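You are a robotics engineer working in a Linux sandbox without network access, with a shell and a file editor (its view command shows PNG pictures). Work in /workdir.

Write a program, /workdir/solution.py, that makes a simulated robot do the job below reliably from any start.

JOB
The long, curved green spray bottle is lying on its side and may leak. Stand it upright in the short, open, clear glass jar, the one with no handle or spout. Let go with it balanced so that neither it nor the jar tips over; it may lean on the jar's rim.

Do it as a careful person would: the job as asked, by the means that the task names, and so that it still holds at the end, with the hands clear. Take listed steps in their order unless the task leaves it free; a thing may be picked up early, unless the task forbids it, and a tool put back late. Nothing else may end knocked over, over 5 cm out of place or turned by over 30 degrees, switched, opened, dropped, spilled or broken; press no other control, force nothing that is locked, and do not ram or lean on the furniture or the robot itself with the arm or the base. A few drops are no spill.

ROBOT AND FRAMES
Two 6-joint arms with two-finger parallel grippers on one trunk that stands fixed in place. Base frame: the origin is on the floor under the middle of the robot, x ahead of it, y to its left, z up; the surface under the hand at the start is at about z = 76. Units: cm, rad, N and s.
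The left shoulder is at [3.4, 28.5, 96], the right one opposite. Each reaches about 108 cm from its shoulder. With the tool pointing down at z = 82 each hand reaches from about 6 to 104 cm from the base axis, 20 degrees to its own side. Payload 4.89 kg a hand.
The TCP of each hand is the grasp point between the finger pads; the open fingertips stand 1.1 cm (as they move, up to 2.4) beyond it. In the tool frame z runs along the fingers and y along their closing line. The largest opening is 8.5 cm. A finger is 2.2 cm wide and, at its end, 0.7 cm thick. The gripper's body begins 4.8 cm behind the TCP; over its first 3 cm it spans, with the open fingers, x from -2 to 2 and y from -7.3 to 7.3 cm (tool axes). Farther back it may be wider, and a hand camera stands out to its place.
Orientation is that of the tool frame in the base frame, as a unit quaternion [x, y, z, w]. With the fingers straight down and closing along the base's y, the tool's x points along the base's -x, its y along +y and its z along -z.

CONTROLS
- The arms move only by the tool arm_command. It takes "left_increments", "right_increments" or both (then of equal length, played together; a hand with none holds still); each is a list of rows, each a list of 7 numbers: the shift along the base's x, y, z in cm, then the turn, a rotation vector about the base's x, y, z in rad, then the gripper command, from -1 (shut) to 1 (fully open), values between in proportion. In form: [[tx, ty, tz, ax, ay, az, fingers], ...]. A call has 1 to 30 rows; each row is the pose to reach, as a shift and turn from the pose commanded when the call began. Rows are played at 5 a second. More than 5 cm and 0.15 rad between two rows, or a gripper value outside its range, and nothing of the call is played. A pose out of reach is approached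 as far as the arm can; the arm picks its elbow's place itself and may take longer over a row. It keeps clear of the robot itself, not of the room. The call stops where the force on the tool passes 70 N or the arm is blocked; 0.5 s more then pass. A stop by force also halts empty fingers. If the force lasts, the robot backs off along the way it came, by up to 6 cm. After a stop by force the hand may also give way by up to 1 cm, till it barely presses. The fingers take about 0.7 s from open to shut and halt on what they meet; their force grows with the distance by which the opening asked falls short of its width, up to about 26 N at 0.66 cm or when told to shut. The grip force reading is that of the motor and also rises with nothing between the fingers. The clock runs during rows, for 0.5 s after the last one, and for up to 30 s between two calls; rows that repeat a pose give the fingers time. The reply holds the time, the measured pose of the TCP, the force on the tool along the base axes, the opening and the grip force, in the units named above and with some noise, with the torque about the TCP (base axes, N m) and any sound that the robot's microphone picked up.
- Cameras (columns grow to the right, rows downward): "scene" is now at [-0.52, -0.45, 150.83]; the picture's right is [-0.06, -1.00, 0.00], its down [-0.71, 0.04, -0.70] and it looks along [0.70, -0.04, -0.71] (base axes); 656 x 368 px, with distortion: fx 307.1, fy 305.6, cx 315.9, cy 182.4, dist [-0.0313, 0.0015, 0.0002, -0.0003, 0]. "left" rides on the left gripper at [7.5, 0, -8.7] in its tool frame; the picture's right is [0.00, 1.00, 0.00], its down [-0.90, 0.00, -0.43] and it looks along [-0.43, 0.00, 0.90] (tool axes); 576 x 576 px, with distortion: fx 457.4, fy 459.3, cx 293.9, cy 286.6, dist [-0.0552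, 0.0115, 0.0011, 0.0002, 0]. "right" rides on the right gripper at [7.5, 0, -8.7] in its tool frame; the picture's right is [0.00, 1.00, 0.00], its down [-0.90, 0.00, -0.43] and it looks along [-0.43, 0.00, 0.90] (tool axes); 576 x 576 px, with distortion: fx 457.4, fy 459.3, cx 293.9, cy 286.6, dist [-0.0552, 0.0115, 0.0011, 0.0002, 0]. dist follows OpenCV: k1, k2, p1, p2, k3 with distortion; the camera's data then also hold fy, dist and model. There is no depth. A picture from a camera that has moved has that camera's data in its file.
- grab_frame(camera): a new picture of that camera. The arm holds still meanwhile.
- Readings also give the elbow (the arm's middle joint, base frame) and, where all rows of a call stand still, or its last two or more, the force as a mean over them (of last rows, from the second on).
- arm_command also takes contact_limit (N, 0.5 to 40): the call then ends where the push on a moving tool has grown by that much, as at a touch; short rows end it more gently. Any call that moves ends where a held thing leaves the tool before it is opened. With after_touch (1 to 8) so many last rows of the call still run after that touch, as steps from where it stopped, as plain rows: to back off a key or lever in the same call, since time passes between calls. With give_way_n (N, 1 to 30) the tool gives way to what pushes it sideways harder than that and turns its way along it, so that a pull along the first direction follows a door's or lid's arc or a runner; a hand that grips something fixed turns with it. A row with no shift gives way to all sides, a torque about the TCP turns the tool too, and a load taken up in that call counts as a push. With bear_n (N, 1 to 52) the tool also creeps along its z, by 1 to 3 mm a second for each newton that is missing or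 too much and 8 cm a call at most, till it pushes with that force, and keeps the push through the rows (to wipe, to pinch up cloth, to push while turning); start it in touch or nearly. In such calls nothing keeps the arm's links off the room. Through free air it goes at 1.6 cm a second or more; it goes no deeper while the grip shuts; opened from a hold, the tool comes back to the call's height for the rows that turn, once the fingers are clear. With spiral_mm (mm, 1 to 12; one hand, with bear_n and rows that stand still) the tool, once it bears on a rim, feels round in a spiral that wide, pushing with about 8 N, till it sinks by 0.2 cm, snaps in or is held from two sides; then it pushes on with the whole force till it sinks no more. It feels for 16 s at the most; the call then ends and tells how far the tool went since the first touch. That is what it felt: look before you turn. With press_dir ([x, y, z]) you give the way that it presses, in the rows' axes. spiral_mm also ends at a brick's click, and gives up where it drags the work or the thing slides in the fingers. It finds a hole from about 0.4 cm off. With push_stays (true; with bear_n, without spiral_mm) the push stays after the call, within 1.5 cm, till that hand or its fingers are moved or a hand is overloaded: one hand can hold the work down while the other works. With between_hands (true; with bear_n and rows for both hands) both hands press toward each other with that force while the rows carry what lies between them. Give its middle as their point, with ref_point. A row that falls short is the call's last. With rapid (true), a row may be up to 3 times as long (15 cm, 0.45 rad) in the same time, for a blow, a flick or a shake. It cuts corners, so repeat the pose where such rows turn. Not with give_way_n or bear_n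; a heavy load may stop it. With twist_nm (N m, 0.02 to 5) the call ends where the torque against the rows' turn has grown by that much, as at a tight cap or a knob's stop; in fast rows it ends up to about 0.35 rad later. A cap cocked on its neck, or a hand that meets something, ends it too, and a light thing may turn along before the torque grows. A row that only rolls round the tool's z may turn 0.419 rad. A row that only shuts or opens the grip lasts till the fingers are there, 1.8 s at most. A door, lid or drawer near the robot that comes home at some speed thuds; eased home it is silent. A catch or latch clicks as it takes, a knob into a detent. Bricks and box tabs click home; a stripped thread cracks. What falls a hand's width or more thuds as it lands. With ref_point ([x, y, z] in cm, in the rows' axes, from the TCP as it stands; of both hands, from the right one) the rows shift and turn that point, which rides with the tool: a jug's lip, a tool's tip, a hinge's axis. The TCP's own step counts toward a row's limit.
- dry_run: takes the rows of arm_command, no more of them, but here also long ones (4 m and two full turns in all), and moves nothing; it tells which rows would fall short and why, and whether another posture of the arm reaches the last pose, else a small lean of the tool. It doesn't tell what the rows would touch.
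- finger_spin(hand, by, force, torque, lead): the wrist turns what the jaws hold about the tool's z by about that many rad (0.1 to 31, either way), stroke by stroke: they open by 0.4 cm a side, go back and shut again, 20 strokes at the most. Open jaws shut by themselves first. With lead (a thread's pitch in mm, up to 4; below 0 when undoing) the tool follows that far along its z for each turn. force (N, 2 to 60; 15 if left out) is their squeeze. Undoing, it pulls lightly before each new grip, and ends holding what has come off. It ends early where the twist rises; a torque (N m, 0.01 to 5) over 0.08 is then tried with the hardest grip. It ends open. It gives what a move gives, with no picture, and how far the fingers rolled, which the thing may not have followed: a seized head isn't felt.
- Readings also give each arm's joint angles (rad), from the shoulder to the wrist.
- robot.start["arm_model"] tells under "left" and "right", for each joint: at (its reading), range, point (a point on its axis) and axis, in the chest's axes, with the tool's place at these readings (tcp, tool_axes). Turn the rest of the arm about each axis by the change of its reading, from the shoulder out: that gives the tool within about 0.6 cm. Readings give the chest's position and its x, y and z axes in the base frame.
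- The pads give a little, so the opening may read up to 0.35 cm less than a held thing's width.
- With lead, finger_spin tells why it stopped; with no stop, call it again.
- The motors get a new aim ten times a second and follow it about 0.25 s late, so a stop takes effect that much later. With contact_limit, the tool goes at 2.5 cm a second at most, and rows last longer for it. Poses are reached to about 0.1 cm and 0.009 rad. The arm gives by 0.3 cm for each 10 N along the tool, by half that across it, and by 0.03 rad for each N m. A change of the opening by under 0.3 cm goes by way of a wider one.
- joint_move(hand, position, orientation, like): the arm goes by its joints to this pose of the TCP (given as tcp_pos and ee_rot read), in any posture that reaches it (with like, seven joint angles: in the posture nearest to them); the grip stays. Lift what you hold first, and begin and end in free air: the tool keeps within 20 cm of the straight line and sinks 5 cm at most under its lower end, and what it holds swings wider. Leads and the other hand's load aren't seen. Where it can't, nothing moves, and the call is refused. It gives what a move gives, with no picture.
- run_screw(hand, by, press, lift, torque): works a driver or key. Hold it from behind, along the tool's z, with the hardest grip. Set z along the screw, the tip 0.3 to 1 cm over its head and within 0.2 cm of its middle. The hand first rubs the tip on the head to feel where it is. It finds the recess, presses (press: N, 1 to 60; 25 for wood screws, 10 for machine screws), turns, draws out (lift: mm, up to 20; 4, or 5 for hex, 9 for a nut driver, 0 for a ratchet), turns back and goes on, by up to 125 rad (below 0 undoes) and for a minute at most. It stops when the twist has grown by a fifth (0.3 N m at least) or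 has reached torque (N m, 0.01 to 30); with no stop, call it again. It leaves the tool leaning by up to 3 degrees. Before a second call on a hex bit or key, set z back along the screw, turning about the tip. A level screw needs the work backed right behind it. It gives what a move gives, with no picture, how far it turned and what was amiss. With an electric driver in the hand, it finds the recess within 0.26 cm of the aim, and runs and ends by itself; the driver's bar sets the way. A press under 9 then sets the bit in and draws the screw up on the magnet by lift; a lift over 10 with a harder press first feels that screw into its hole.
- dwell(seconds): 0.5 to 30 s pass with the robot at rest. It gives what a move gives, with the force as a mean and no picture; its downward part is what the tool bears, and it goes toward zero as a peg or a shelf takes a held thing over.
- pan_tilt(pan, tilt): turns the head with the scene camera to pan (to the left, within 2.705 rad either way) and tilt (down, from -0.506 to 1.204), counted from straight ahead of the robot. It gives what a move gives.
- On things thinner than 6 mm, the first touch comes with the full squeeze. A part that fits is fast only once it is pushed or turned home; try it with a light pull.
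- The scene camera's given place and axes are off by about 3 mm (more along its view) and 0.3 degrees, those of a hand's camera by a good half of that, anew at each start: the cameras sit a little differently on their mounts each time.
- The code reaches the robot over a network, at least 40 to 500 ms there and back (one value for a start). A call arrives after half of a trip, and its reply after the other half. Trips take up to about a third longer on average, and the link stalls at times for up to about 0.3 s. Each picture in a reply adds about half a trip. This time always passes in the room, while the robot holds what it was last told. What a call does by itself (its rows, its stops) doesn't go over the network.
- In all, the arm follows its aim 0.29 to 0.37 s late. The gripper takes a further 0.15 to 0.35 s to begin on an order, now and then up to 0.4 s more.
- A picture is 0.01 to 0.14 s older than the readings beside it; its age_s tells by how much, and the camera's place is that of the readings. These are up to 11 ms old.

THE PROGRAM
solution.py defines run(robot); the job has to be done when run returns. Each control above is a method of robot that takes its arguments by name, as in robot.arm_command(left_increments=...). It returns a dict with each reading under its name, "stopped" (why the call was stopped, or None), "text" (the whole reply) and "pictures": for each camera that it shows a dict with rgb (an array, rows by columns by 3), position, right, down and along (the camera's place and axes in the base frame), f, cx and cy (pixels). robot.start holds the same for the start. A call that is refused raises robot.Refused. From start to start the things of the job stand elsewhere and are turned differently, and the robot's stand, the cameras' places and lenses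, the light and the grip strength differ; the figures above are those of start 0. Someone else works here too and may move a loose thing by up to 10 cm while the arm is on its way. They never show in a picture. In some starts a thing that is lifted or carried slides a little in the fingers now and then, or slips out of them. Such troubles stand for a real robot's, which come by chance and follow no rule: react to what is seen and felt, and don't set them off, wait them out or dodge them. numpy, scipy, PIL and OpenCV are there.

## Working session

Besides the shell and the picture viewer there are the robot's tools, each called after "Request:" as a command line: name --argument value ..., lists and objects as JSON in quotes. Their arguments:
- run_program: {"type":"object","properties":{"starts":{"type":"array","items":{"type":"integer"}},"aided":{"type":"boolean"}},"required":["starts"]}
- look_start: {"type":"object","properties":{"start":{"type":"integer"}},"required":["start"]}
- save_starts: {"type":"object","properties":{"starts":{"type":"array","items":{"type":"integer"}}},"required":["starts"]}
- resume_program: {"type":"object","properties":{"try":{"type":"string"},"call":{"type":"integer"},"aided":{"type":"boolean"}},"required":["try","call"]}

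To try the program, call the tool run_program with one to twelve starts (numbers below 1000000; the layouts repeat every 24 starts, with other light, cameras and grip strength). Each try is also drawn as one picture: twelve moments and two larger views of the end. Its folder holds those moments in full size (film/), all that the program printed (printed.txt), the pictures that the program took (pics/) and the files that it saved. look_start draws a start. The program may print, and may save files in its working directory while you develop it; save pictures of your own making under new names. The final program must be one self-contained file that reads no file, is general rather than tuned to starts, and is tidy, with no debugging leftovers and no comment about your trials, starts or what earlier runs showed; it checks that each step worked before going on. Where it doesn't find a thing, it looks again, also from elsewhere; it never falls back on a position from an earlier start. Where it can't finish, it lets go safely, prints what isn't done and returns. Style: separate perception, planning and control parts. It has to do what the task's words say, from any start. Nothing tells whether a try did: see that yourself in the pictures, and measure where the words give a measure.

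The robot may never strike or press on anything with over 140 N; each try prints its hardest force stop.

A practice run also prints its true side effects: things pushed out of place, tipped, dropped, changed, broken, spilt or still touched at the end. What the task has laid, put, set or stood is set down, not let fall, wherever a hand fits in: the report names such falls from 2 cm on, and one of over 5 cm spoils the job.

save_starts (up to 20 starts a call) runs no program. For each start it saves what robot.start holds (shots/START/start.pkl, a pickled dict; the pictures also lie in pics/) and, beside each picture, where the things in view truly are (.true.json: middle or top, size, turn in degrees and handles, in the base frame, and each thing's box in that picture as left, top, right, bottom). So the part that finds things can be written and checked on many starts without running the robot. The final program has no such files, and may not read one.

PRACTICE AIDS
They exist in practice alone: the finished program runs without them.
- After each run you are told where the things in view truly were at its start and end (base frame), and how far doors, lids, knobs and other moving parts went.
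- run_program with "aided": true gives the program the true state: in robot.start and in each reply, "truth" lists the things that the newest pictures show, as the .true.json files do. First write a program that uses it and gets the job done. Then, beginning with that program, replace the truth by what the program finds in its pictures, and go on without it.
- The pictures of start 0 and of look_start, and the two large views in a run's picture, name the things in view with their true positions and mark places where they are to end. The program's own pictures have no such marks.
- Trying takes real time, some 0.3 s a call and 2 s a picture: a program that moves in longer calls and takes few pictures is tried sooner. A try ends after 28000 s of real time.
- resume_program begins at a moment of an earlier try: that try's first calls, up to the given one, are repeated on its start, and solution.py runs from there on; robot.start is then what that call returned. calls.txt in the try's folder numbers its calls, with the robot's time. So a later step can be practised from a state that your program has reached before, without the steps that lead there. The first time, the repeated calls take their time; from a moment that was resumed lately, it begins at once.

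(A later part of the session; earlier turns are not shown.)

View /workdir/pics/m2.png

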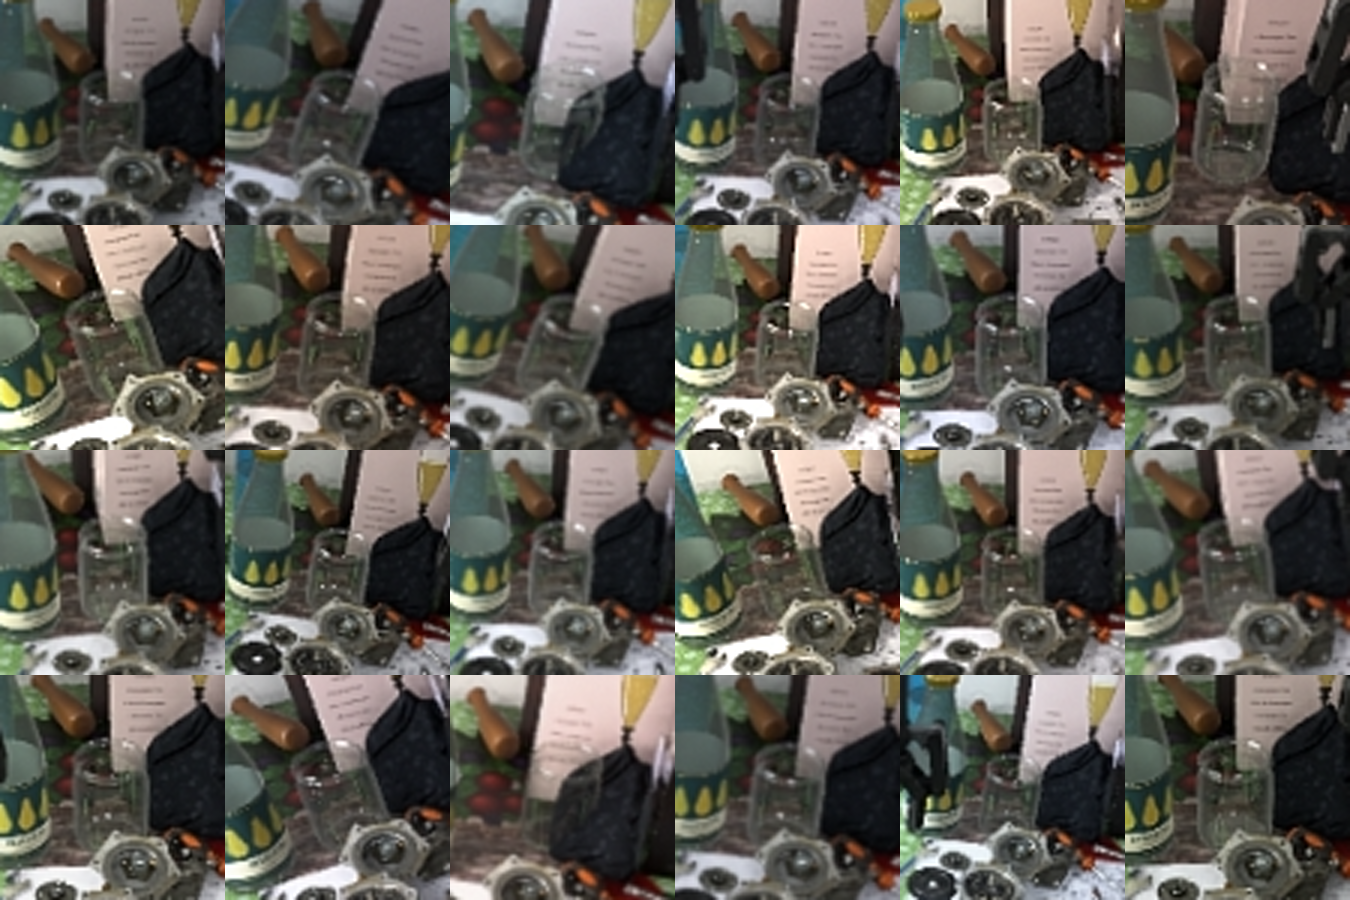

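```bash
mkdir -p /workdir/dev; cd /workdir/dev; cat > base.py <<'E'
import pickle, time
import cv2
import numpy as np
from scipy.spatial.transform import Rotation as Rot

UP = np.array([0.0, 0.0, 1.0])
def unit(v):
    v = np.asarray(v, float)
    return v / np.linalg.norm(v)
def pose(R, p):
    T = np.eye(4); T[:3, :3] = R; T[:3, 3] = p
    return T
def turn(v):
    return cv2.Rodrigues(np.asarray(v, float))[0]
def rotvec(R):
    return Rot.from_matrix(R).as_rotvec()
def apply(T, P):
    return np.asarray(P, float) @ T[:3, :3].T + T[:3, 3]
inv = np.linalg.inv

class Kin:
    def __init__(self, start, side):
        m = start["arm_model"][side]
        self.used = [i for i, a in enumerate(m["axis"]) if np.linalg.norm(a) > 0.5]
        chest = pose(np.array(start["chest axes"]).T, start["chest position"])
        self.at = np.array(m["at"])[self.used]
        self.range = np.array(m["range"])[self.used]
        self.point = apply(chest, np.array(m["point"])[self.used])
        self.axis = np.array([unit(chest[:3, :3] @ m["axis"][i]) for i in self.used])
        self.tool = chest @ pose(Rot.from_matrix(np.array(m["tool_axes"]).T).as_matrix(), m["tcp"])
    def chain(self, q):
        T = np.eye(4); pts = []; axs = []
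        for p, a, d in zip(self.point, self.axis, q - self.at):
            pts.append(apply(T, p)); axs.append(T[:3, :3] @ a)
            R = turn(a * d)
            T = T @ pose(R, p - R @ p)
        return T @ self.tool, np.array(pts), np.array(axs)
    def fk(self, q):
        return self.chain(q)[0]
    def ik(self, goal, q, n=60):
        q = np.array(q, float)
        for _ in range(n):
            T, pts, axs = self.chain(q)
            e = np.r_[(goal[:3, 3] - T[:3, 3]) / 30, rotvec(goal[:3, :3] @ T[:3, :3].T)]
            if np.abs(e).max() < 3e-4:
                q[5] = (q[5] + np.pi) % (2 * np.pi) - np.pi
                return q
            J = np.vstack([np.cross(axs, T[:3, 3] - pts).T / 30, axs.T])
            d = np.linalg.solve(J.T @ J + 1e-3 * np.eye(6), J.T @ e)
            q += d * min(1, 0.4 / np.abs(d).max())
            q[:5] = np.clip(q[:5], self.range[:5, 0], self.range[:5, 1])
            q[2] = max(q[2], 0.15); q[4] = np.clip(q[4], 0.2, 2.9)
        return None

CAM = pose(np.array([[0, 1, 0], [-0.9033, 0, -0.429], [-0.429, 0, 0.9033]]).T, [7.5, 0, -8.7])
CAM[:3, :3] = Rot.from_matrix(CAM[:3, :3]).as_matrix()
def look_pose(eye, target, down):
    a = unit(np.subtract(target, eye)); d = unit(down - a * (a @ np.asarray(down, float)))
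    return pose(np.c_[np.cross(d, a), d, a], eye) @ inv(CAM)

class Bot:
    def __init__(self, robot):
        self.r = robot; self.s = robot.start
        st = robot.start if 'arm_model' in robot.start else pickle.load(open('/workdir/shots/0/start.pkl','rb'))
        self.kin = {h: Kin(st, h) for h in ("left", "right")}
        self.grip = {"left": 1.0, "right": 1.0}
        self.cmd = {h: self.tcp(h) for h in self.kin}
        self.n = 0
    def tcp(self, h):
        return pose(Rot.from_quat(self.s[h + "_ee_rot"]).as_matrix(), self.s[h + "_tcp_pos"])
    def q(self, h):
        return np.array(self.s[h + "_joint angles"])[self.kin[h].used]
    def play(self, h, poses, **kw):
        for i in range(0, len(poses), 30):
            c = self.cmd[h]
            rows = [[*map(float, T[:3, 3] - c[:3, 3]), *map(float, rotvec(T[:3, :3] @ c[:3, :3].T)), self.grip[h]] for T in poses[i:i + 30]]
            self.s = self.r.arm_command(**{h + "_increments": rows}, **kw)
            self.cmd[h] = poses[i:i + 30][-1]
            if self.s["stopped"]:
                print("stopped", self.s["stopped"]); self.cmd[h] = self.tcp(h); return False
        return True
    def line(self, h, T, v=4.0, w=0.12, **kw):
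        c = self.cmd[h]; d = T[:3, 3] - c[:3, 3]; r = rotvec(T[:3, :3] @ c[:3, :3].T)
        n = int(max(np.linalg.norm(d) / v, np.linalg.norm(r) / w)) + 1
        return self.play(h, [pose(turn(r * t) @ c[:3, :3], c[:3, 3] + d * t) for t in np.arange(1, n + 1) / n], **kw)
    def jmove(self, h, T):
        k = self.kin[h]; q0 = self.q(h); q1 = k.ik(T, q0)
        if q1 is None or abs(q1[5]) > 3.04:
            print("no ik", h, T[:3, 3], q1); return False
        like = np.zeros(7); like[k.used] = q1
        try:
            self.s = self.r.joint_move(hand=h, position=T[:3, 3].tolist(), orientation=Rot.from_matrix(T[:3, :3]).as_quat().tolist(), like=like.tolist())
        except self.r.Refused as e:
            print("refused", e); return False
        self.cmd[h] = T
        print('jmove', h, self.s['time'], self.s['stopped'], np.round(self.tcp(h)[:3, 3] - T[:3, 3], 2), np.round(self.q(h), 2), np.round(self.q(h) - q1, 3))
        return True
    def snap(self, cam):
        s = self.r.grab_frame(camera=cam)
        pickle.dump(s, open(f"snap{self.n:02d}.pkl", "wb")); self.n += 1
        return s
E
cat > t1.py <<'E'
from base import *
st=pickle.load(open('../shots/0/start.pkl','rb'))
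jar=np.array([105.4,-9.2,87.3])
for h in('left','right'):
    k=Kin(st,h)
    for eye in [(80,-12,110),(88,-12,114),(95,-12,118),(100,-12,120),(88,-25,114),(85,0,116),(88,5,118),(80,10,114),(92,10,120),(75,-10,102)]:
        for dn in (-1,1):
            T=look_pose(eye,jar,[0,0,dn]); q=k.ik(T,k.at)
            print(h,eye,dn,np.round(T[:3,3]),None if q is None else np.round(q,2))
E
python3 t1.py
```

```text
left (80, -12, 110) -1 [ 86. -11. 100.] [ 0.61  1.16  0.81  3.17  2.25 -2.9 ]
left (80, -12, 110) 1 [ 90. -11. 105.] None
left (88, -12, 114) -1 [ 92. -11. 103.] [ 0.56  1.22  0.43  2.54  2.17 -2.71]
left (88, -12, 114) 1 [ 97. -11. 106.] None
left (95, -12, 118) -1 [ 96. -12. 107.] None
left (95, -12, 118) 1 [101. -10. 109.] None
left (100, -12, 120) -1 [ 99. -12. 109.] None
left (100, -12, 120) 1 [104. -10. 110.] None
left (88, -25, 114) -1 [ 92. -22. 104.] None
left (88, -25, 114) 1 [ 95. -19. 108.] None
left (85, 0, 116) -1 [ 89.  -2. 105.] [0.32 0.83 1.2  3.13 1.48 3.09]
left (85, 0, 116) 1 [ 93.  -4. 109.] None
left (88, 5, 118) -1 [ 91.   2. 107.] [0.18 0.81 1.16 2.98 1.13 2.88]
left (88, 5, 118) 1 [ 95.  -1. 111.] None
left (80, 10, 114) -1 [ 85.   6. 105.] [0.14 0.78 1.48 3.55 1.08 3.  ]
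left (80, 10, 114) 1 [ 88.   4. 109.] [ 0.24  0.84  0.66  1.9   1.41 -0.37]
left (92, 10, 120) -1 [ 94.   7. 109.] [0.06 0.87 0.96 2.67 0.81 2.59]
left (92, 10, 120) 1 [ 97.   3. 113.] None
left (75, -10, 102) -1 [ 84. -10.  94.] [ 0.6   1.32  0.85  3.73  2.19 -3.14]
left (75, -10, 102) 1 [ 86. -10. 100.] [0.51 0.98 0.75 2.34 1.9  0.44]
right (80, -12, 110) -1 [ 86. -11. 100.] [ 0.25  0.83  1.51  3.63  1.7  -3.1 ]
right (80, -12, 110) 1 [ 90. -11. 105.] [0.22 0.82 0.79 2.01 1.61 0.1 ]
right (88, -12, 114) -1 [ 92. -11. 103.] [ 0.21  0.78  1.3   3.11  1.61 -3.12]
right (88, -12, 114) 1 [ 97. -11. 106.] None
right (95, -12, 118) -1 [ 96. -12. 107.] [0.17 0.82 0.96 2.56 1.5  3.07]
right (95, -12, 118) 1 [101. -10. 109.] None
right (100, -12, 120) -1 [ 99. -12. 109.] [0.12 0.98 0.52 2.09 1.36 2.85]
right (100, -12, 120) 1 [104. -10. 110.] None
right (88, -25, 114) -1 [ 92. -22. 104.] [-0.12  0.78  1.37  3.14  0.81  2.72]
right (88, -25, 114) 1 [ 95. -19. 108.] None
right (85, 0, 116) -1 [ 89.  -2. 105.] [ 0.49  0.97  0.89  2.75  2.36 -2.61]
right (85, 0, 116) 1 [ 93.  -4. 109.] None
right (88, 5, 118) -1 [ 91.   2. 107.] None
right (88, 5, 118) 1 [ 95.  -1. 111.] None
right (80, 10, 114) -1 [ 85.   6. 105.] [ 0.64  1.24  0.49  2.55  2.77 -2.42]
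right (80, 10, 114) 1 [ 88.   4. 109.] None
right (92, 10, 120) -1 [ 94.   7. 109.] None
right (92, 10, 120) 1 [ 97.   3. 113.] None
right (75, -10, 102) -1 [ 84. -10.  94.] [ 0.32  1.08  1.43  4.07  1.86 -3.14]
right (75, -10, 102) 1 [ 86. -10. 100.] [0.27 0.7  1.28 2.65 1.72 0.19]
```

```bash
cd /workdir/dev; cat > e1.py <<'E'

def run(robot):
    b = Bot(robot)
    T = {t["name"]: t for t in robot.start["truth"]}
    bc = np.array(T["spray bottle"]["centre"]); jar = np.array(T["glass jar"]["centre"]) + [0, 0, 5.7]
    home = dict(b.cmd)
    for off in [(0, 0, 36), (-16, 0, 30), (0, 22, 24), (0, 32, 10), (0, -16, 28), (14, 0, 30), (-26,3,14)]:
        dn = [1, 0, 0] if off[0] > -20 else [0,0,1]
        if b.jmove("left", look_pose(bc + off, bc, dn)): s = b.snap("left")
    print(s["text"]); print(s.keys())
    b.jmove("left", home["left"])
    b.line("left", pose(home["left"][:3, :3], [55, 35, 118])); print(b.s["text"], b.s.keys(), b.s["pictures"].keys())
    b.line("right", pose(home["right"][:3, :3], [60, -25, 118]))
    for eye in [(80, -12, 110)]:
        if b.jmove("right", look_pose(eye, jar, [0, 0, 1])): b.snap("right")
    b.jmove("right", pose(home["right"][:3, :3], [60, -25, 118]))
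    for eye in [(88, -25, 118), (88, -13, 116), (95, -12, 119), (100, -12, 120), (103,-11,117), (88, -13, 116), (84, -12, 106)]:
        if b.jmove("right", look_pose(eye, jar, [-1, -0.3, -1])): b.snap("right")
    b.snap("scene")
    b.jmove("right", pose(home["right"][:3, :3], [60, -35, 118]))
    for eye in [(80, 10, 120), (88, 5, 122), (92, 10, 122), (85, 0, 120), (82, -3, 112)]:
        if b.jmove("left", look_pose(eye, jar, [-1, 0, -1])): b.snap("left")
    b.snap("scene")
E
cat base.py e1.py > ../solution.py
```

```text
(no output)
```

Request:
run_program --starts '[0]' --aided true

```text
start 0: the program ran to its end; ended at 52 s after 33 calls; force stops 0; side effects: none; picture: runs/004_start0/film.png
truly, at the start (base frame, cm): spray bottle middle [61.4, 5.6, 77.8], turned 175.0 degrees; glass jar middle [105.4, -9.2, 81.6], turned -90.0 degrees; spray trigger middle [70.5, 7.1, 77.4], turned to -0.0 degrees (shut 0.0, open 16.0); spinner handle middle [83.5, -24.4, 77.2], turned 100.0 degrees; worn sealing ring middle [84.2, -17.8, 76.9], turned -90.0 degrees; reducer cover middle [84.6, -17.9, 76.6], turned -90.0 degrees; long spline bit middle [81.8, -42.2, 77.4], turned -102.0 degrees; long spline bit middle [83.3, -42.5, 77.4], turned -102.0 degrees; jar lid middle [88.0, 25.0, 76.7], turned -90.0 degrees; reducer body middle [84.7, -8.8, 78.3], turned -90.0 degrees; small ratchet middle [89.9, -29.6, 77.1], turned -164.0 degrees
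truly, at the end (base frame, cm): spray bottle middle [61.4, 5.6, 77.8], turned 175.0 degrees; glass jar middle [105.4, -9.2, 81.6], turned -90.0 degrees; twist lid middle [104.4, 2.5, 101.3], turned -60.0 degrees; reducer body middle [84.7, -8.8, 78.3], turned -90.0 degrees; juice bottle middle [104.4, 2.5, 88.8], turned -60.0 degrees; worn diaphragm middle [89.7, 0.1, 76.1], turned -90.0 degrees; valve housing middle [95.7, -13.5, 79.3], turned -90.0 degrees; nut middle [95.5, -2.5, 76.4], turned -90.0 degrees; diaphragm plate middle [95.5, -2.5, 76.1], turned -90.0 degrees; sheet of squared paper middle [90.2, -13.4, 76.0], its own corners [[79.9, 3.1, 76.0], [79.9, -29.9, 76.0], [100.5, -29.9, 76.0], [100.5, 3.1, 76.0]], 100% lying open; blue-striped spanner middle [90.8, 5.1, 76.3], turned -90.0 degrees; worn sealing ring middle [84.2, -17.8, 76.9], turned -90.0 degrees; reducer cover middle [84.6, -17.9, 76.6], turned -90.0 degrees; tar flake middle [90.0, -18.8, 76.1], turned -90.0 degrees; tar flake middle [91.8, -20.1, 76.1], turned -90.0 degrees; flat screwdriver middle [97.6, -22.0, 77.1], turned 48.0 degrees
truly, parts that move: spray trigger turns from 0 (shut) to 16 (open) degrees: -0 at the start, -0 to -0 on the way, -0 at the end; small ratchet release button slides from 0 (shut) to 3 (open) mm: -0 at the start, -0 to -0 on the way, -0 at the end; blender box lid turns from 0 (shut) to 150 (open) degrees: -0 at the start, -0 to -0 on the way, -0 at the end; small ratchet reverse lever turns from -25 (shut) to 25 (open) degrees: 25 at the start, 25 to 25 on the way, 25 at the end; champagne glass box lid turns from 0 (shut) to 150 (open) degrees: -0 at the start, -0 to -0 on the way, -0 at the end
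 0.0, 1.534, 1.665, 1.571, 0.068]
right_elbow: [11.35, -40.56, 138.14]
left joints allow a turn about the tool's z of: [2.793, -3.142]
chest position: [0.01, 0.0, 96.01]
chest axes: [[1.0, 0.0001, 0.0], [-0.0001, 1.0, -0.0001], [0.0, 0.0001, 1.0]]
head pan, tilt: [-0.056, 0.794] dict_keys(['stopped', 'text', 'time', 'left_tcp_pos', 'left_ee_rot', 'left_ft_force', 'left_torque', 'left_gripper_width', 'left_finger_force', 'left_joint angles', 'left_elbow', 'right_tcp_pos', 'right_ee_rot', 'right_ft_force', 'right_torque', 'right_gripper_width', 'right_finger_force', 'right_joint angles', 'right_elbow', "left joints allow a turn about the tool's z of", 'chest position', 'chest axes', 'head pan, tilt', 'truth', 'pictures']) dict_keys([])
jmove right 22.5 None [ 0.01  0.   -0.05] [0.22 0.83 0.78 2.   1.61 0.1 ] [ 0.     0.003 -0.004 -0.006  0.002  0.002]
jmove right 24.9 None [-0.03 -0.04  0.05] [0.06 0.14 1.33 1.48 1.57 0.07] [-0.001 -0.006  0.007  0.009 -0.002 -0.   ]
jmove right 29.4 None [-0.   -0.05 -0.03] [-0.07  0.66  1.41  3.06  1.    3.02] [-0.001  0.001 -0.     0.    -0.002  0.001]
no ik right [ 91.22084002 -12.47218933 104.98693478] [0.16724778 0.73130166 1.31545075 3.04388102 1.50613963 3.06460722]
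no ik right [ 95.67764525 -11.88900944 107.53402957] [0.1612882  0.81283283 0.9450169  2.5255066  1.49000338 3.04784505]
jmove right 32.2 None [-0.   -0.03 -0.01] [0.14 0.97 0.53 2.12 1.45 3.01] [-0.     0.001  0.    -0.001  0.003 -0.001]
no ik right [101.01466701 -11.28186846 105.68987166] None
no ik right [ 91.22084002 -12.47218933 104.98693478] [0.16724951 0.73129497 1.3154783  3.04389954 1.50613689 3.06460949]
no ik right [ 90.38428987 -11.52198699  96.46310604] [0.20230499 0.95306232 1.3877303  3.6387753  1.58998075 3.05553744]
jmove right 37.9 None [-0.01  0.    0.01] [-0.12  0.09  1.38  1.48  1.57 -0.12] [ 0.     0.     0.001  0.003  0.003 -0.   ]
jmove left 42.2 None [-0.03  0.02 -0.07] [ 0.22  0.62  1.5   3.3   1.37 -2.9 ] [-0.    -0.    -0.001  0.001  0.003 -0.003]
jmove left 44.3 None [-0.03  0.01 -0.03] [ 0.27  0.74  1.12  2.84  1.43 -2.93] [ 0.002 -0.001  0.003  0.004  0.005  0.002]
jmove left 46.2 None [0.05 0.06 0.01] [ 0.16  0.77  1.04  2.74  1.18 -2.99] [-0.001  0.001 -0.001  0.004 -0.     0.001]
jmove left 48.3 None [ 0.04 -0.07  0.  ] [ 0.37  0.78  1.13  2.94  1.66 -2.89] [ 0.     0.001 -0.004 -0.004 -0.001  0.003]
jmove left 50.4 None [-0.02 -0.04 -0.02] [ 0.44  0.94  1.16  3.3   1.82 -2.91] [-0.     0.    -0.001 -0.005 -0.001  0.004]
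```

```bash
cd /workdir/runs/004_start0; ls . pics; head -60 printed.txt | cut -c1-250; cat calls.txt | cut -c1-150; python3 -c "
import pickle,glob,cv2,numpy as np
ims=[]
for f in sorted(glob.glob('snap*.pkl')):
    s=pickle.load(open(f,'rb'))
    for c,p in s['pictures'].items():
        print(f,c,p['position'])
        if c!='scene': ims.append(p['rgb'][...,::-1])
print(len(ims))
cv2.imwrite('../../pics/a.png',np.vstack([np.hstack(ims[0:3]),np.hstack(ims[3:6])]))
cv2.imwrite('../../pics/b.png',np.vstack([np.hstack(ims[-8:-5]),np.hstack([ims[-5],ims[-3],ims[-1]])]))
"
```

```text
.:
calls.txt
film
film.png
pics
printed.txt
snap00.pkl
snap01.pkl
snap02.pkl
snap03.pkl
snap04.pkl
snap05.pkl
snap06.pkl
snap07.pkl
snap08.pkl
snap09.pkl
snap10.pkl
snap11.pkl
snap12.pkl
snap13.pkl
snap14.pkl
solution.py

pics:
000_left.json
000_left.png
000_right.json
000_right.png
000_scene.json
000_scene.png
002_left.json
002_left.png
004_left.json
004_left.png
007_left.json
007_left.png
009_left.json
009_left.png
012_left.json
012_left.png
018_right.json
018_right.png
022_right.json
022_right.png
025_right.json
025_right.png
026_scene.json
026_scene.png
030_left.json
030_left.png
032_left.json
032_left.png
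034_left.json
034_left.png
037_left.json
037_left.png
039_left.json
039_left.png
040_scene.json
040_scene.png
jmove left 1.8 None [ 0.02 -0.04 -0.02] [0.31 0.73 0.82 1.12 1.44 0.29] [ 0.001 -0.001  0.003  0.005 -0.     0.005]
jmove left 4.4 None [-0.03  0.    0.02] [0.44 0.25 1.68 1.98 1.59 0.44] [ 0.    -0.001 -0.001  0.    -0.001  0.001]
jmove left 7.0 None [-0.01 -0.05 -0.01] [-0.09  0.6   1.38  1.35  0.97 -0.47] [ 0.001  0.001 -0.001  0.001  0.001 -0.   ]
jmove left 9.3 None [ 0.03  0.04 -0.04] [-0.28  0.87  1.34  1.03  0.78 -1.15] [ 0.    -0.    -0.     0.002 -0.    -0.   ]
no ik left [64.44247246 -4.90464003 96.18312004] None
no ik left [73.47305121  5.6        96.47626968] None
jmove left 13.6 None [0.   0.01 0.02] [0.58 0.28 2.33 3.19 1.84 0.38] [-0.    -0.    -0.     0.001 -0.001 -0.002]
taken
dict_keys(['stopped', 'text', 'taken', 'truth', 'pictures'])
jmove left 16.9 None [0.02 0.   0.05] [0.19 0.18 1.5  1.68 1.57 0.19] [ 0.002 -0.001  0.001  0.003  0.002 -0.004]
time: 18.9
left_tcp_pos: [54.95, 34.91, 117.93]
left_ee_rot: [0.002, 1.0, 0.0, 0.002]
left_ft_force: [0.2, -0.2, 0.3]
left_torque: [0.0, 0.01, -0.03]
left_gripper_width: 8.5
left_finger_force: 0.1
left_joint angles: [-0.131, -0.035, 0.0, 1.513, 1.482, 1.571, -0.134]
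left_elbow: [4.81, 41.19, 138.5]
right_tcp_pos: [59.55, -24.9, 110.25]
right_ee_rot: [0.0, 1.0, 0.0, 0.0]
right_ft_force: [-0.2, 0.4, -0.9]
right_torque: [0.02, -0.02, 0.01]
right_gripper_width: 8.5
right_finger_force: 0.1
right_joint angles: [0.068, 0.131, 0.0, 1.534, 1.665, 1.571, 0.068]
right_elbow: [11.35, -40.56, 138.14]
left joints allow a turn about the tool's z of: [2.793, -3.142]
chest position: [0.01, 0.0, 96.01]
chest axes: [[1.0, 0.0001, 0.0], [-0.0001, 1.0, -0.0001], [0.0, 0.0001, 1.0]]
head pan, tilt: [-0.056, 0.794] dict_keys(['stopped', 'text', 'time', 'left_tcp_pos', 'left_ee_rot', 'left_ft_force', 'left_torque', 'left_gripper_width', 'left_finger_force', 'left_joint angles', 'left_elbow', 'right_tcp_pos', 'right_ee_rot', 'right
jmove right 22.5 None [ 0.01  0.   -0.05] [0.22 0.83 0.78 2.   1.61 0.1 ] [ 0.     0.003 -0.004 -0.006  0.002  0.002]
jmove right 24.9 None [-0.03 -0.04  0.05] [0.06 0.14 1.33 1.48 1.57 0.07] [-0.001 -0.006  0.007  0.009 -0.002 -0.   ]
jmove right 29.4 None [-0.   -0.05 -0.03] [-0.07  0.66  1.41  3.06  1.    3.02] [-0.001  0.001 -0.     0.    -0.002  0.001]
no ik right [ 91.22084002 -12.47218933 104.98693478] [0.16724778 0.73130166 1.31545075 3.04388102 1.50613963 3.06460722]
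no ik right [ 95.67764525 -11.88900944 107.53402957] [0.1612882  0.81283283 0.9450169  2.5255066  1.49000338 3.04784505]
jmove right 32.2 None [-0.   -0.03 -0.01] [0.14 0.97 0.53 2.12 1.45 3.01] [-0.     0.001  0.    -0.001  0.003 -0.001]
no ik right [101.01466701 -11.28186846 105.68987166] None
no ik right [ 91.22084002 -12.47218933 104.98693478] [0.16724951 0.73129497 1.3154783  3.04389954 1.50613689 3.06460949]
no ik right [ 90.38428987 -11.52198699  96.46310604] [0.20230499 0.95306232 1.3877303  3.6387753  1.58998075 3.05553744]
jmove right 37.9 None [-0.01  0.    0.01] [-0.12  0.09  1.38  1.48  1.57 -0.12] [ 0.     0.     0.001  0.003  0.003 -0.   ]
jmove left 42.2 None [-0.03  0.02 -0.07] [ 0.22  0.62  1.5   3.3   1.37 -2.9 ] [-0.    -0.    -0.001  0.001  0.003 -0.003]
jmove left 44.3 None [-0.03  0.01 -0.03] [ 0.27  0.74  1.12  2.84  1.43 -2.93] [ 0.002 -0.001  0.003  0.004  0.005  0.002]
jmove left 46.2 None [0.05 0.06 0.01] [ 0.16  0.77  1.04  2.74  1.18 -2.99] [-0.001  0.001 -0.001  0.004 -0.     0.001]
jmove left 48.3 None [ 0.04 -0.07  0.  ] [ 0.37  0.78  1.13  2.94  1.66 -2.89] [ 0.     0.001 -0.004 -0.004 -0.001  0.003]
jmove left 50.4 None [-0.02 -0.04 -0.02] [ 0.44  0.94  1.16  3.3   1.82 -2.91] [-0.     0.    -0.001 -0.005 -0.001  0.004]
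1 1.8 s joint_move
2 2.1 s grab_frame
3 4.4 s joint_move
4 4.6 s grab_frame
5 7.0 s joint_move
6 7.3 s grab_frame
7 9.3 s joint_move
8 9.6 s grab_frame
9 13.6 s joint_move
10 13.9 s grab_frame
11 16.9 s joint_move
12 18.9 s arm_command
13 20.3 s arm_command
14 22.5 s joint_move
15 22.8 s grab_frame
16 24.9 s joint_move
17 29.4 s joint_move
18 29.9 s grab_frame
19 32.2 s joint_move
20 32.5 s grab_frame
21 32.9 s grab_frame
22 37.9 s joint_move
23 42.2 s joint_move
24 42.5 s grab_frame
25 44.3 s joint_move
26 44.6 s grab_frame
27 46.2 s joint_move
28 46.5 s grab_frame
29 48.3 s joint_move
30 48.7 s grab_frame
31 50.4 s joint_move
32 50.7 s grab_frame
33 51.3 s grab_frame
snap00.pkl left [ 61.32   5.51 113.88]
snap01.pkl left [ 45.34   5.58 107.95]
snap02.pkl left [ 61.34  27.62 101.91]
snap03.pkl left [61.38 37.63 87.87]
snap04.pkl left [35.36  8.6  91.9 ]
snap05.pkl right [ 80.03 -12.18 110.03]
snap06.pkl right [ 88.01 -25.23 117.99]
snap07.pkl right [100.03 -12.15 119.99]
snap08.pkl scene [ -0.52  -0.45 150.83]
snap09.pkl left [ 79.91  10.   120.06]
snap10.pkl left [ 87.86   4.98 122.09]
snap11.pkl left [ 91.97  10.1  122.12]
snap12.pkl left [ 8.5010e+01 -2.0000e-02  1.2011e+02]
snap13.pkl left [ 81.93  -3.01 112.08]
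snap14.pkl scene [ -0.52  -0.45 150.83]
13
```

View /workdir/pics/a.png

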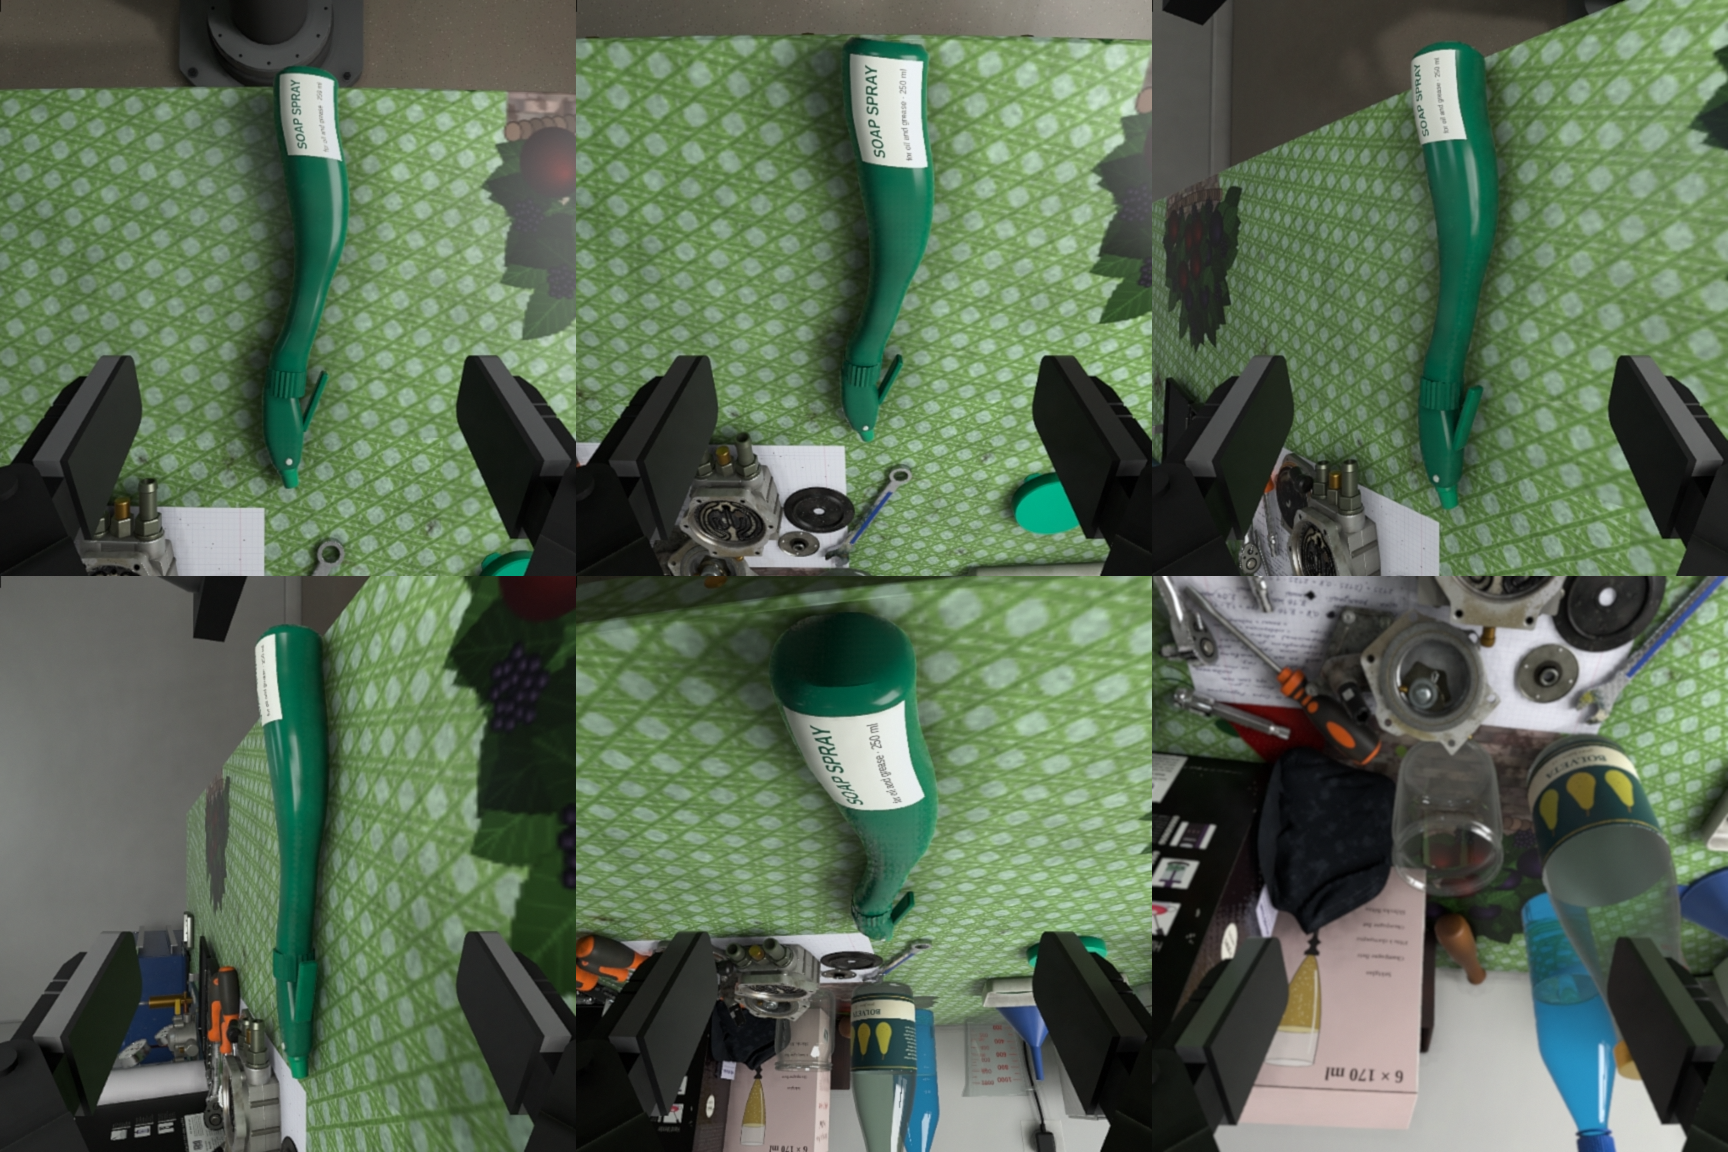

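View /workdir/pics/b.png

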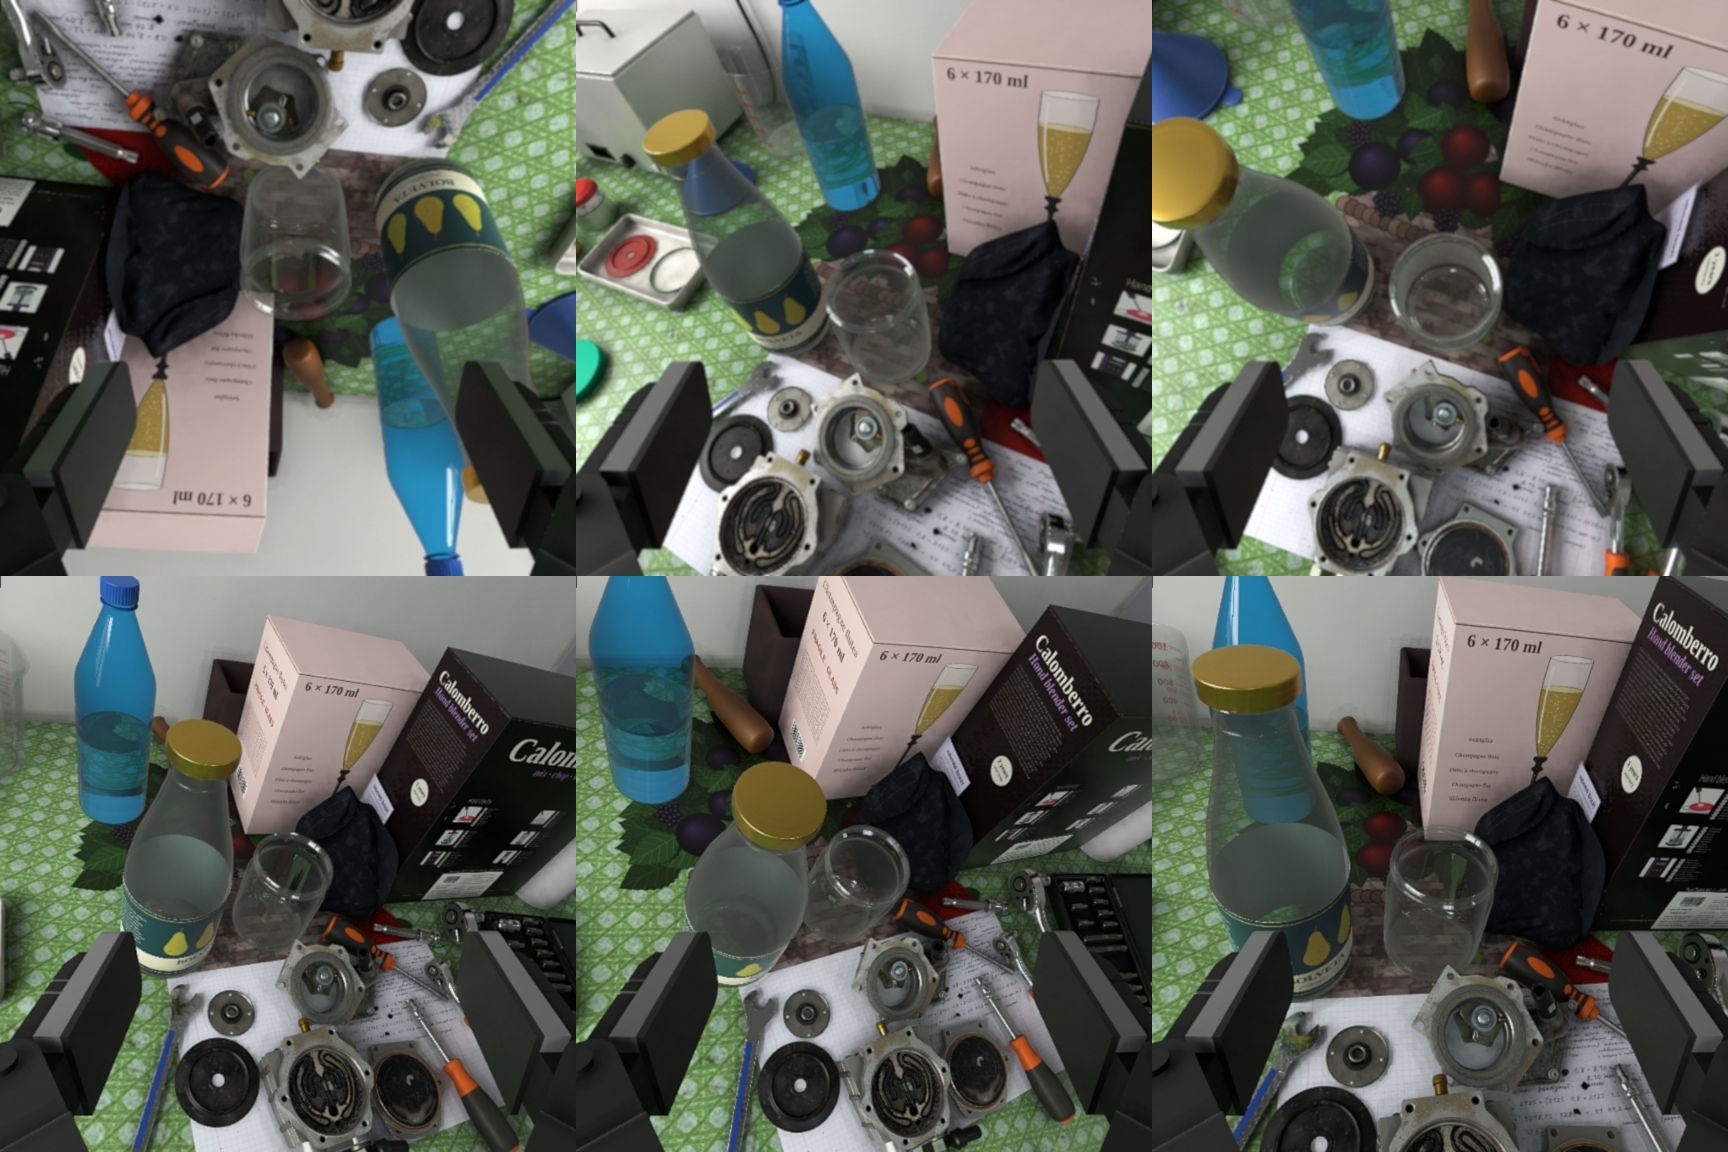

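```bash
cd /workdir/dev; cat > view.py <<'E'
from base import *
class View:
    def __init__(self, p):
        self.rgb = np.asarray(p["rgb"])
        R = Rot.from_matrix(np.c_[p["right"], p["down"], p["along"]]).as_matrix()
        self.pose = pose(R, p["position"])
        self.f = np.array([p["f"], p.get("fy", p["f"])]); self.c = np.array([p["cx"], p["cy"]])
        self.dist = np.array(p.get("dist", np.zeros(5)), float)
    @property
    def eye(self): return self.pose[:3, 3]
    def project(self, P):
        Q = (np.asarray(P, float) - self.eye) @ self.pose[:3, :3]
        z = np.maximum(Q[..., 2], 1e-3); x, y = Q[..., 0] / z, Q[..., 1] / z
        r2 = np.minimum(x * x + y * y, 2.5)
        k1, k2, p1, p2, k3 = self.dist
        g = 1 + r2 * (k1 + r2 * (k2 + r2 * k3))
        return np.stack([x * g + 2 * p1 * x * y + p2 * (r2 + 2 * x * x), y * g + p1 * (r2 + 2 * y * y) + 2 * p2 * x * y], -1) * self.f + self.c
    def ortho(self, img, x0, x1, y0, y1, z, step):
        X, Y = np.meshgrid(np.arange(x0, x1, step), np.arange(y0, y1, step))
        uv = self.project(np.stack([X, Y, np.full_like(X, z)], -1)).astype(np.float32)
        return cv2.remap(img, uv[..., 0], uv[..., 1], cv2.INTER_CUBIC)
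def load(run,i):
    s=pickle.load(open(f'/workdir/runs/{run}/snap{i:02d}.pkl','rb'))
    return View(list(s['pictures'].values())[0])
E
cat > t2.py <<'E'
from view import *
ims=[]
th=np.linspace(0,2*np.pi,25)
for i in (7,13,4,6):
    v=load('004_start0',i)
    c=v.project([105.4,-9.2,82]); r=int(8.5*457/np.linalg.norm(v.eye-[105.4,-9.2,82])); x,y=int(c[0])-r,int(c[1])-r
    k=500/(2*r)
    im=cv2.resize(v.rgb[y:y+2*r,x:x+2*r,::-1],(500,500),interpolation=cv2.INTER_CUBIC); im=cv2.convertScaleAbs(im,alpha=1.6)
    for rad,z,col in[(3.9,87.3,(0,0,255)),(4.3,84.5,(0,255,0)),(4.3,77,(255,255,0))]:
        for p in v.project(np.c_[105.4+rad*np.cos(th),-9.2+rad*np.sin(th),th*0+z]):
            cv2.circle(im,tuple(np.round((p-[x,y]+.5)*k-.5).astype(int)),1,col,-1)
    ims.append(im)
cv2.imwrite('../pics/a.png',np.vstack([np.hstack(ims[:2]),np.hstack(ims[2:])]))
# colours
import json
for s in range(24):
    d=pickle.load(open(f'../shots/{s}/start.pkl','rb'))
    b=[t for t in json.load(open(f'../shots/{s}/pics/000_scene.true.json'))['things'] if t['name']=='spray bottle'][0]
    a=np.radians(b['yaw']);out=''
    for c in d['pictures']:
        v=View(d['pictures'][c]); P=np.array(b['centre'])+[2*np.cos(a),2*np.sin(a),1]
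        u=v.project(P).round().astype(int)
        if 5<u[0]<v.rgb.shape[1]-5 and 5<u[1]<350:
            px=np.median(v.rgb[u[1]-2:u[1]+3,u[0]-2:u[0]+3].reshape(-1,3),0).astype(np.uint8)
            out+=f' {c} {px} {cv2.cvtColor(px[None,None],cv2.COLOR_RGB2HSV)[0,0]}'
    print(s,out)
E
python3 t2.py
```

```text
0  scene [15 46 30] [ 75 172  46] left [42 56 43] [62 64 56]
1  scene [ 32 104  83] [ 81 177 104] left [ 15 115  93] [ 83 222 115]
2  scene [ 30 110  87] [ 81 185 110] left [108 139 117] [ 69  57 139]
3  scene [ 37 111  86] [ 80 170 111]
4  scene [ 76 140  96] [ 69 117 140]
5  scene [ 48 121  94] [ 79 154 121]
6  scene [ 16 142  94] [ 79 226 142] right [ 48 192 135] [ 78 191 192] left [ 16 130  82] [ 77 224 130]
7  scene [14 61 42] [ 78 196  61] right [12 87 64] [ 81 220  87]
8  scene [18 93 68] [ 80 206  93]
9  scene [ 50 159 111] [ 77 175 159] left [ 40 127  86] [ 76 175 127]
10  scene [ 82 134  98] [ 69  99 134] right [ 80 128  88] [ 65  96 128] left [44 94 68] [ 74 136  94]
11  scene [11 86 61] [ 80 222  86] left [14 96 67] [ 79 218  96]
12  scene [19 72 48] [ 76 188  72] left [11 63 45] [ 80 210  63]
13  scene [ 57 123  99] [ 79 137 123] left [  6 110  80] [ 81 241 110]
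14  scene [ 79 138 100] [ 71 109 138] left [ 31 111  77] [ 77 184 111]
15  scene [100 152  99] [ 59  89 152] right [116 173 117] [ 61  84 173] left [ 76 131  85] [ 65 107 131]
16  scene [ 98 141  96] [ 59  81 141] left [52 83 55] [63 95 83]
17  scene [13 84 60] [ 80 216  84] left [ 11 118  86] [ 81 231 118]
18  scene [ 30 105  78] [ 79 182 105] right [ 81 115  90] [ 68  75 115]
19  scene [ 33 103  80] [ 80 173 103] right [35 76 54] [ 74 138  76]
20  scene [25 67 51] [ 79 160  67] right [ 7 58 40] [ 79 224  58] left [14 65 43] [ 77 200  65]
21  scene [ 31 104  81] [ 81 179 104] left [39 92 65] [ 75 147  92]
22  scene [ 58 114  87] [ 76 125 114] right [ 43 132 101] [ 80 172 132]
23  scene [ 20 103  74] [ 79 205 103] left [ 12 102  71] [ 80 225 102]
```

View /workdir/pics/a.png

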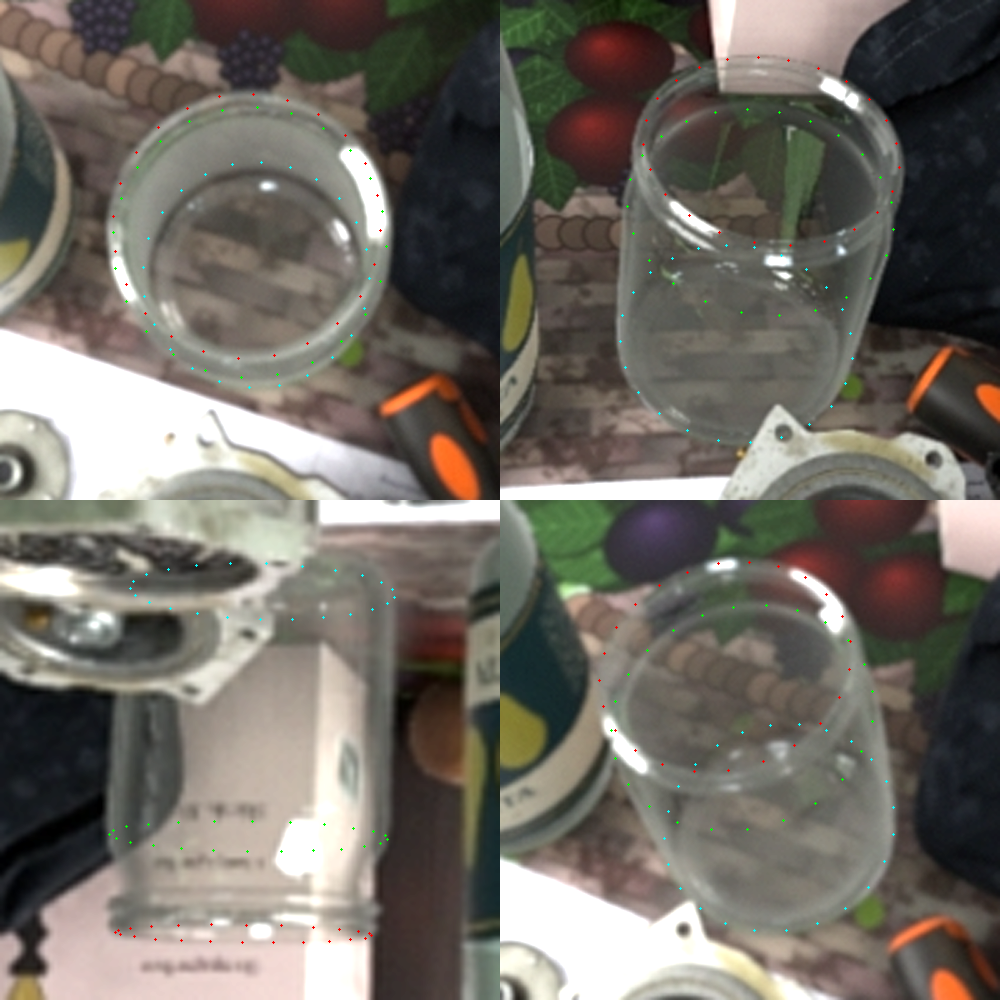

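```bash
cd /workdir/dev; cat > t3.py <<'E'
from view import *
def teal(rgb):
    r,g,b=np.moveaxis(cv2.GaussianBlur(rgb.astype(np.float32),(0,0),0.7),-1,0)
    return np.minimum(np.minimum(b-r, g-r), 4*(g-b))/(g+12)
rows=[]
for L in [[(10,'right'),(15,'right'),(16,'left'),(2,'left')],[(0,'left'),(18,'right'),(15,'left'),(6,'right')]]:
    a=[];t=[]
    for s,c in L:
        rgb=pickle.load(open(f'../shots/{s}/start.pkl','rb'))['pictures'][c]['rgb']
        a.append(rgb[...,::-1]); t.append(cv2.applyColorMap(np.clip((teal(rgb)+.3)*255,0,255).astype(np.uint8),cv2.COLORMAP_JET))
    rows+= [np.hstack(a),np.hstack(t)]
cv2.imwrite('../pics/a.png',cv2.resize(np.vstack(rows),None,fx=.55,fy=.55,interpolation=cv2.INTER_AREA))
E
python3 t3.py
```

```text
(no output)
```

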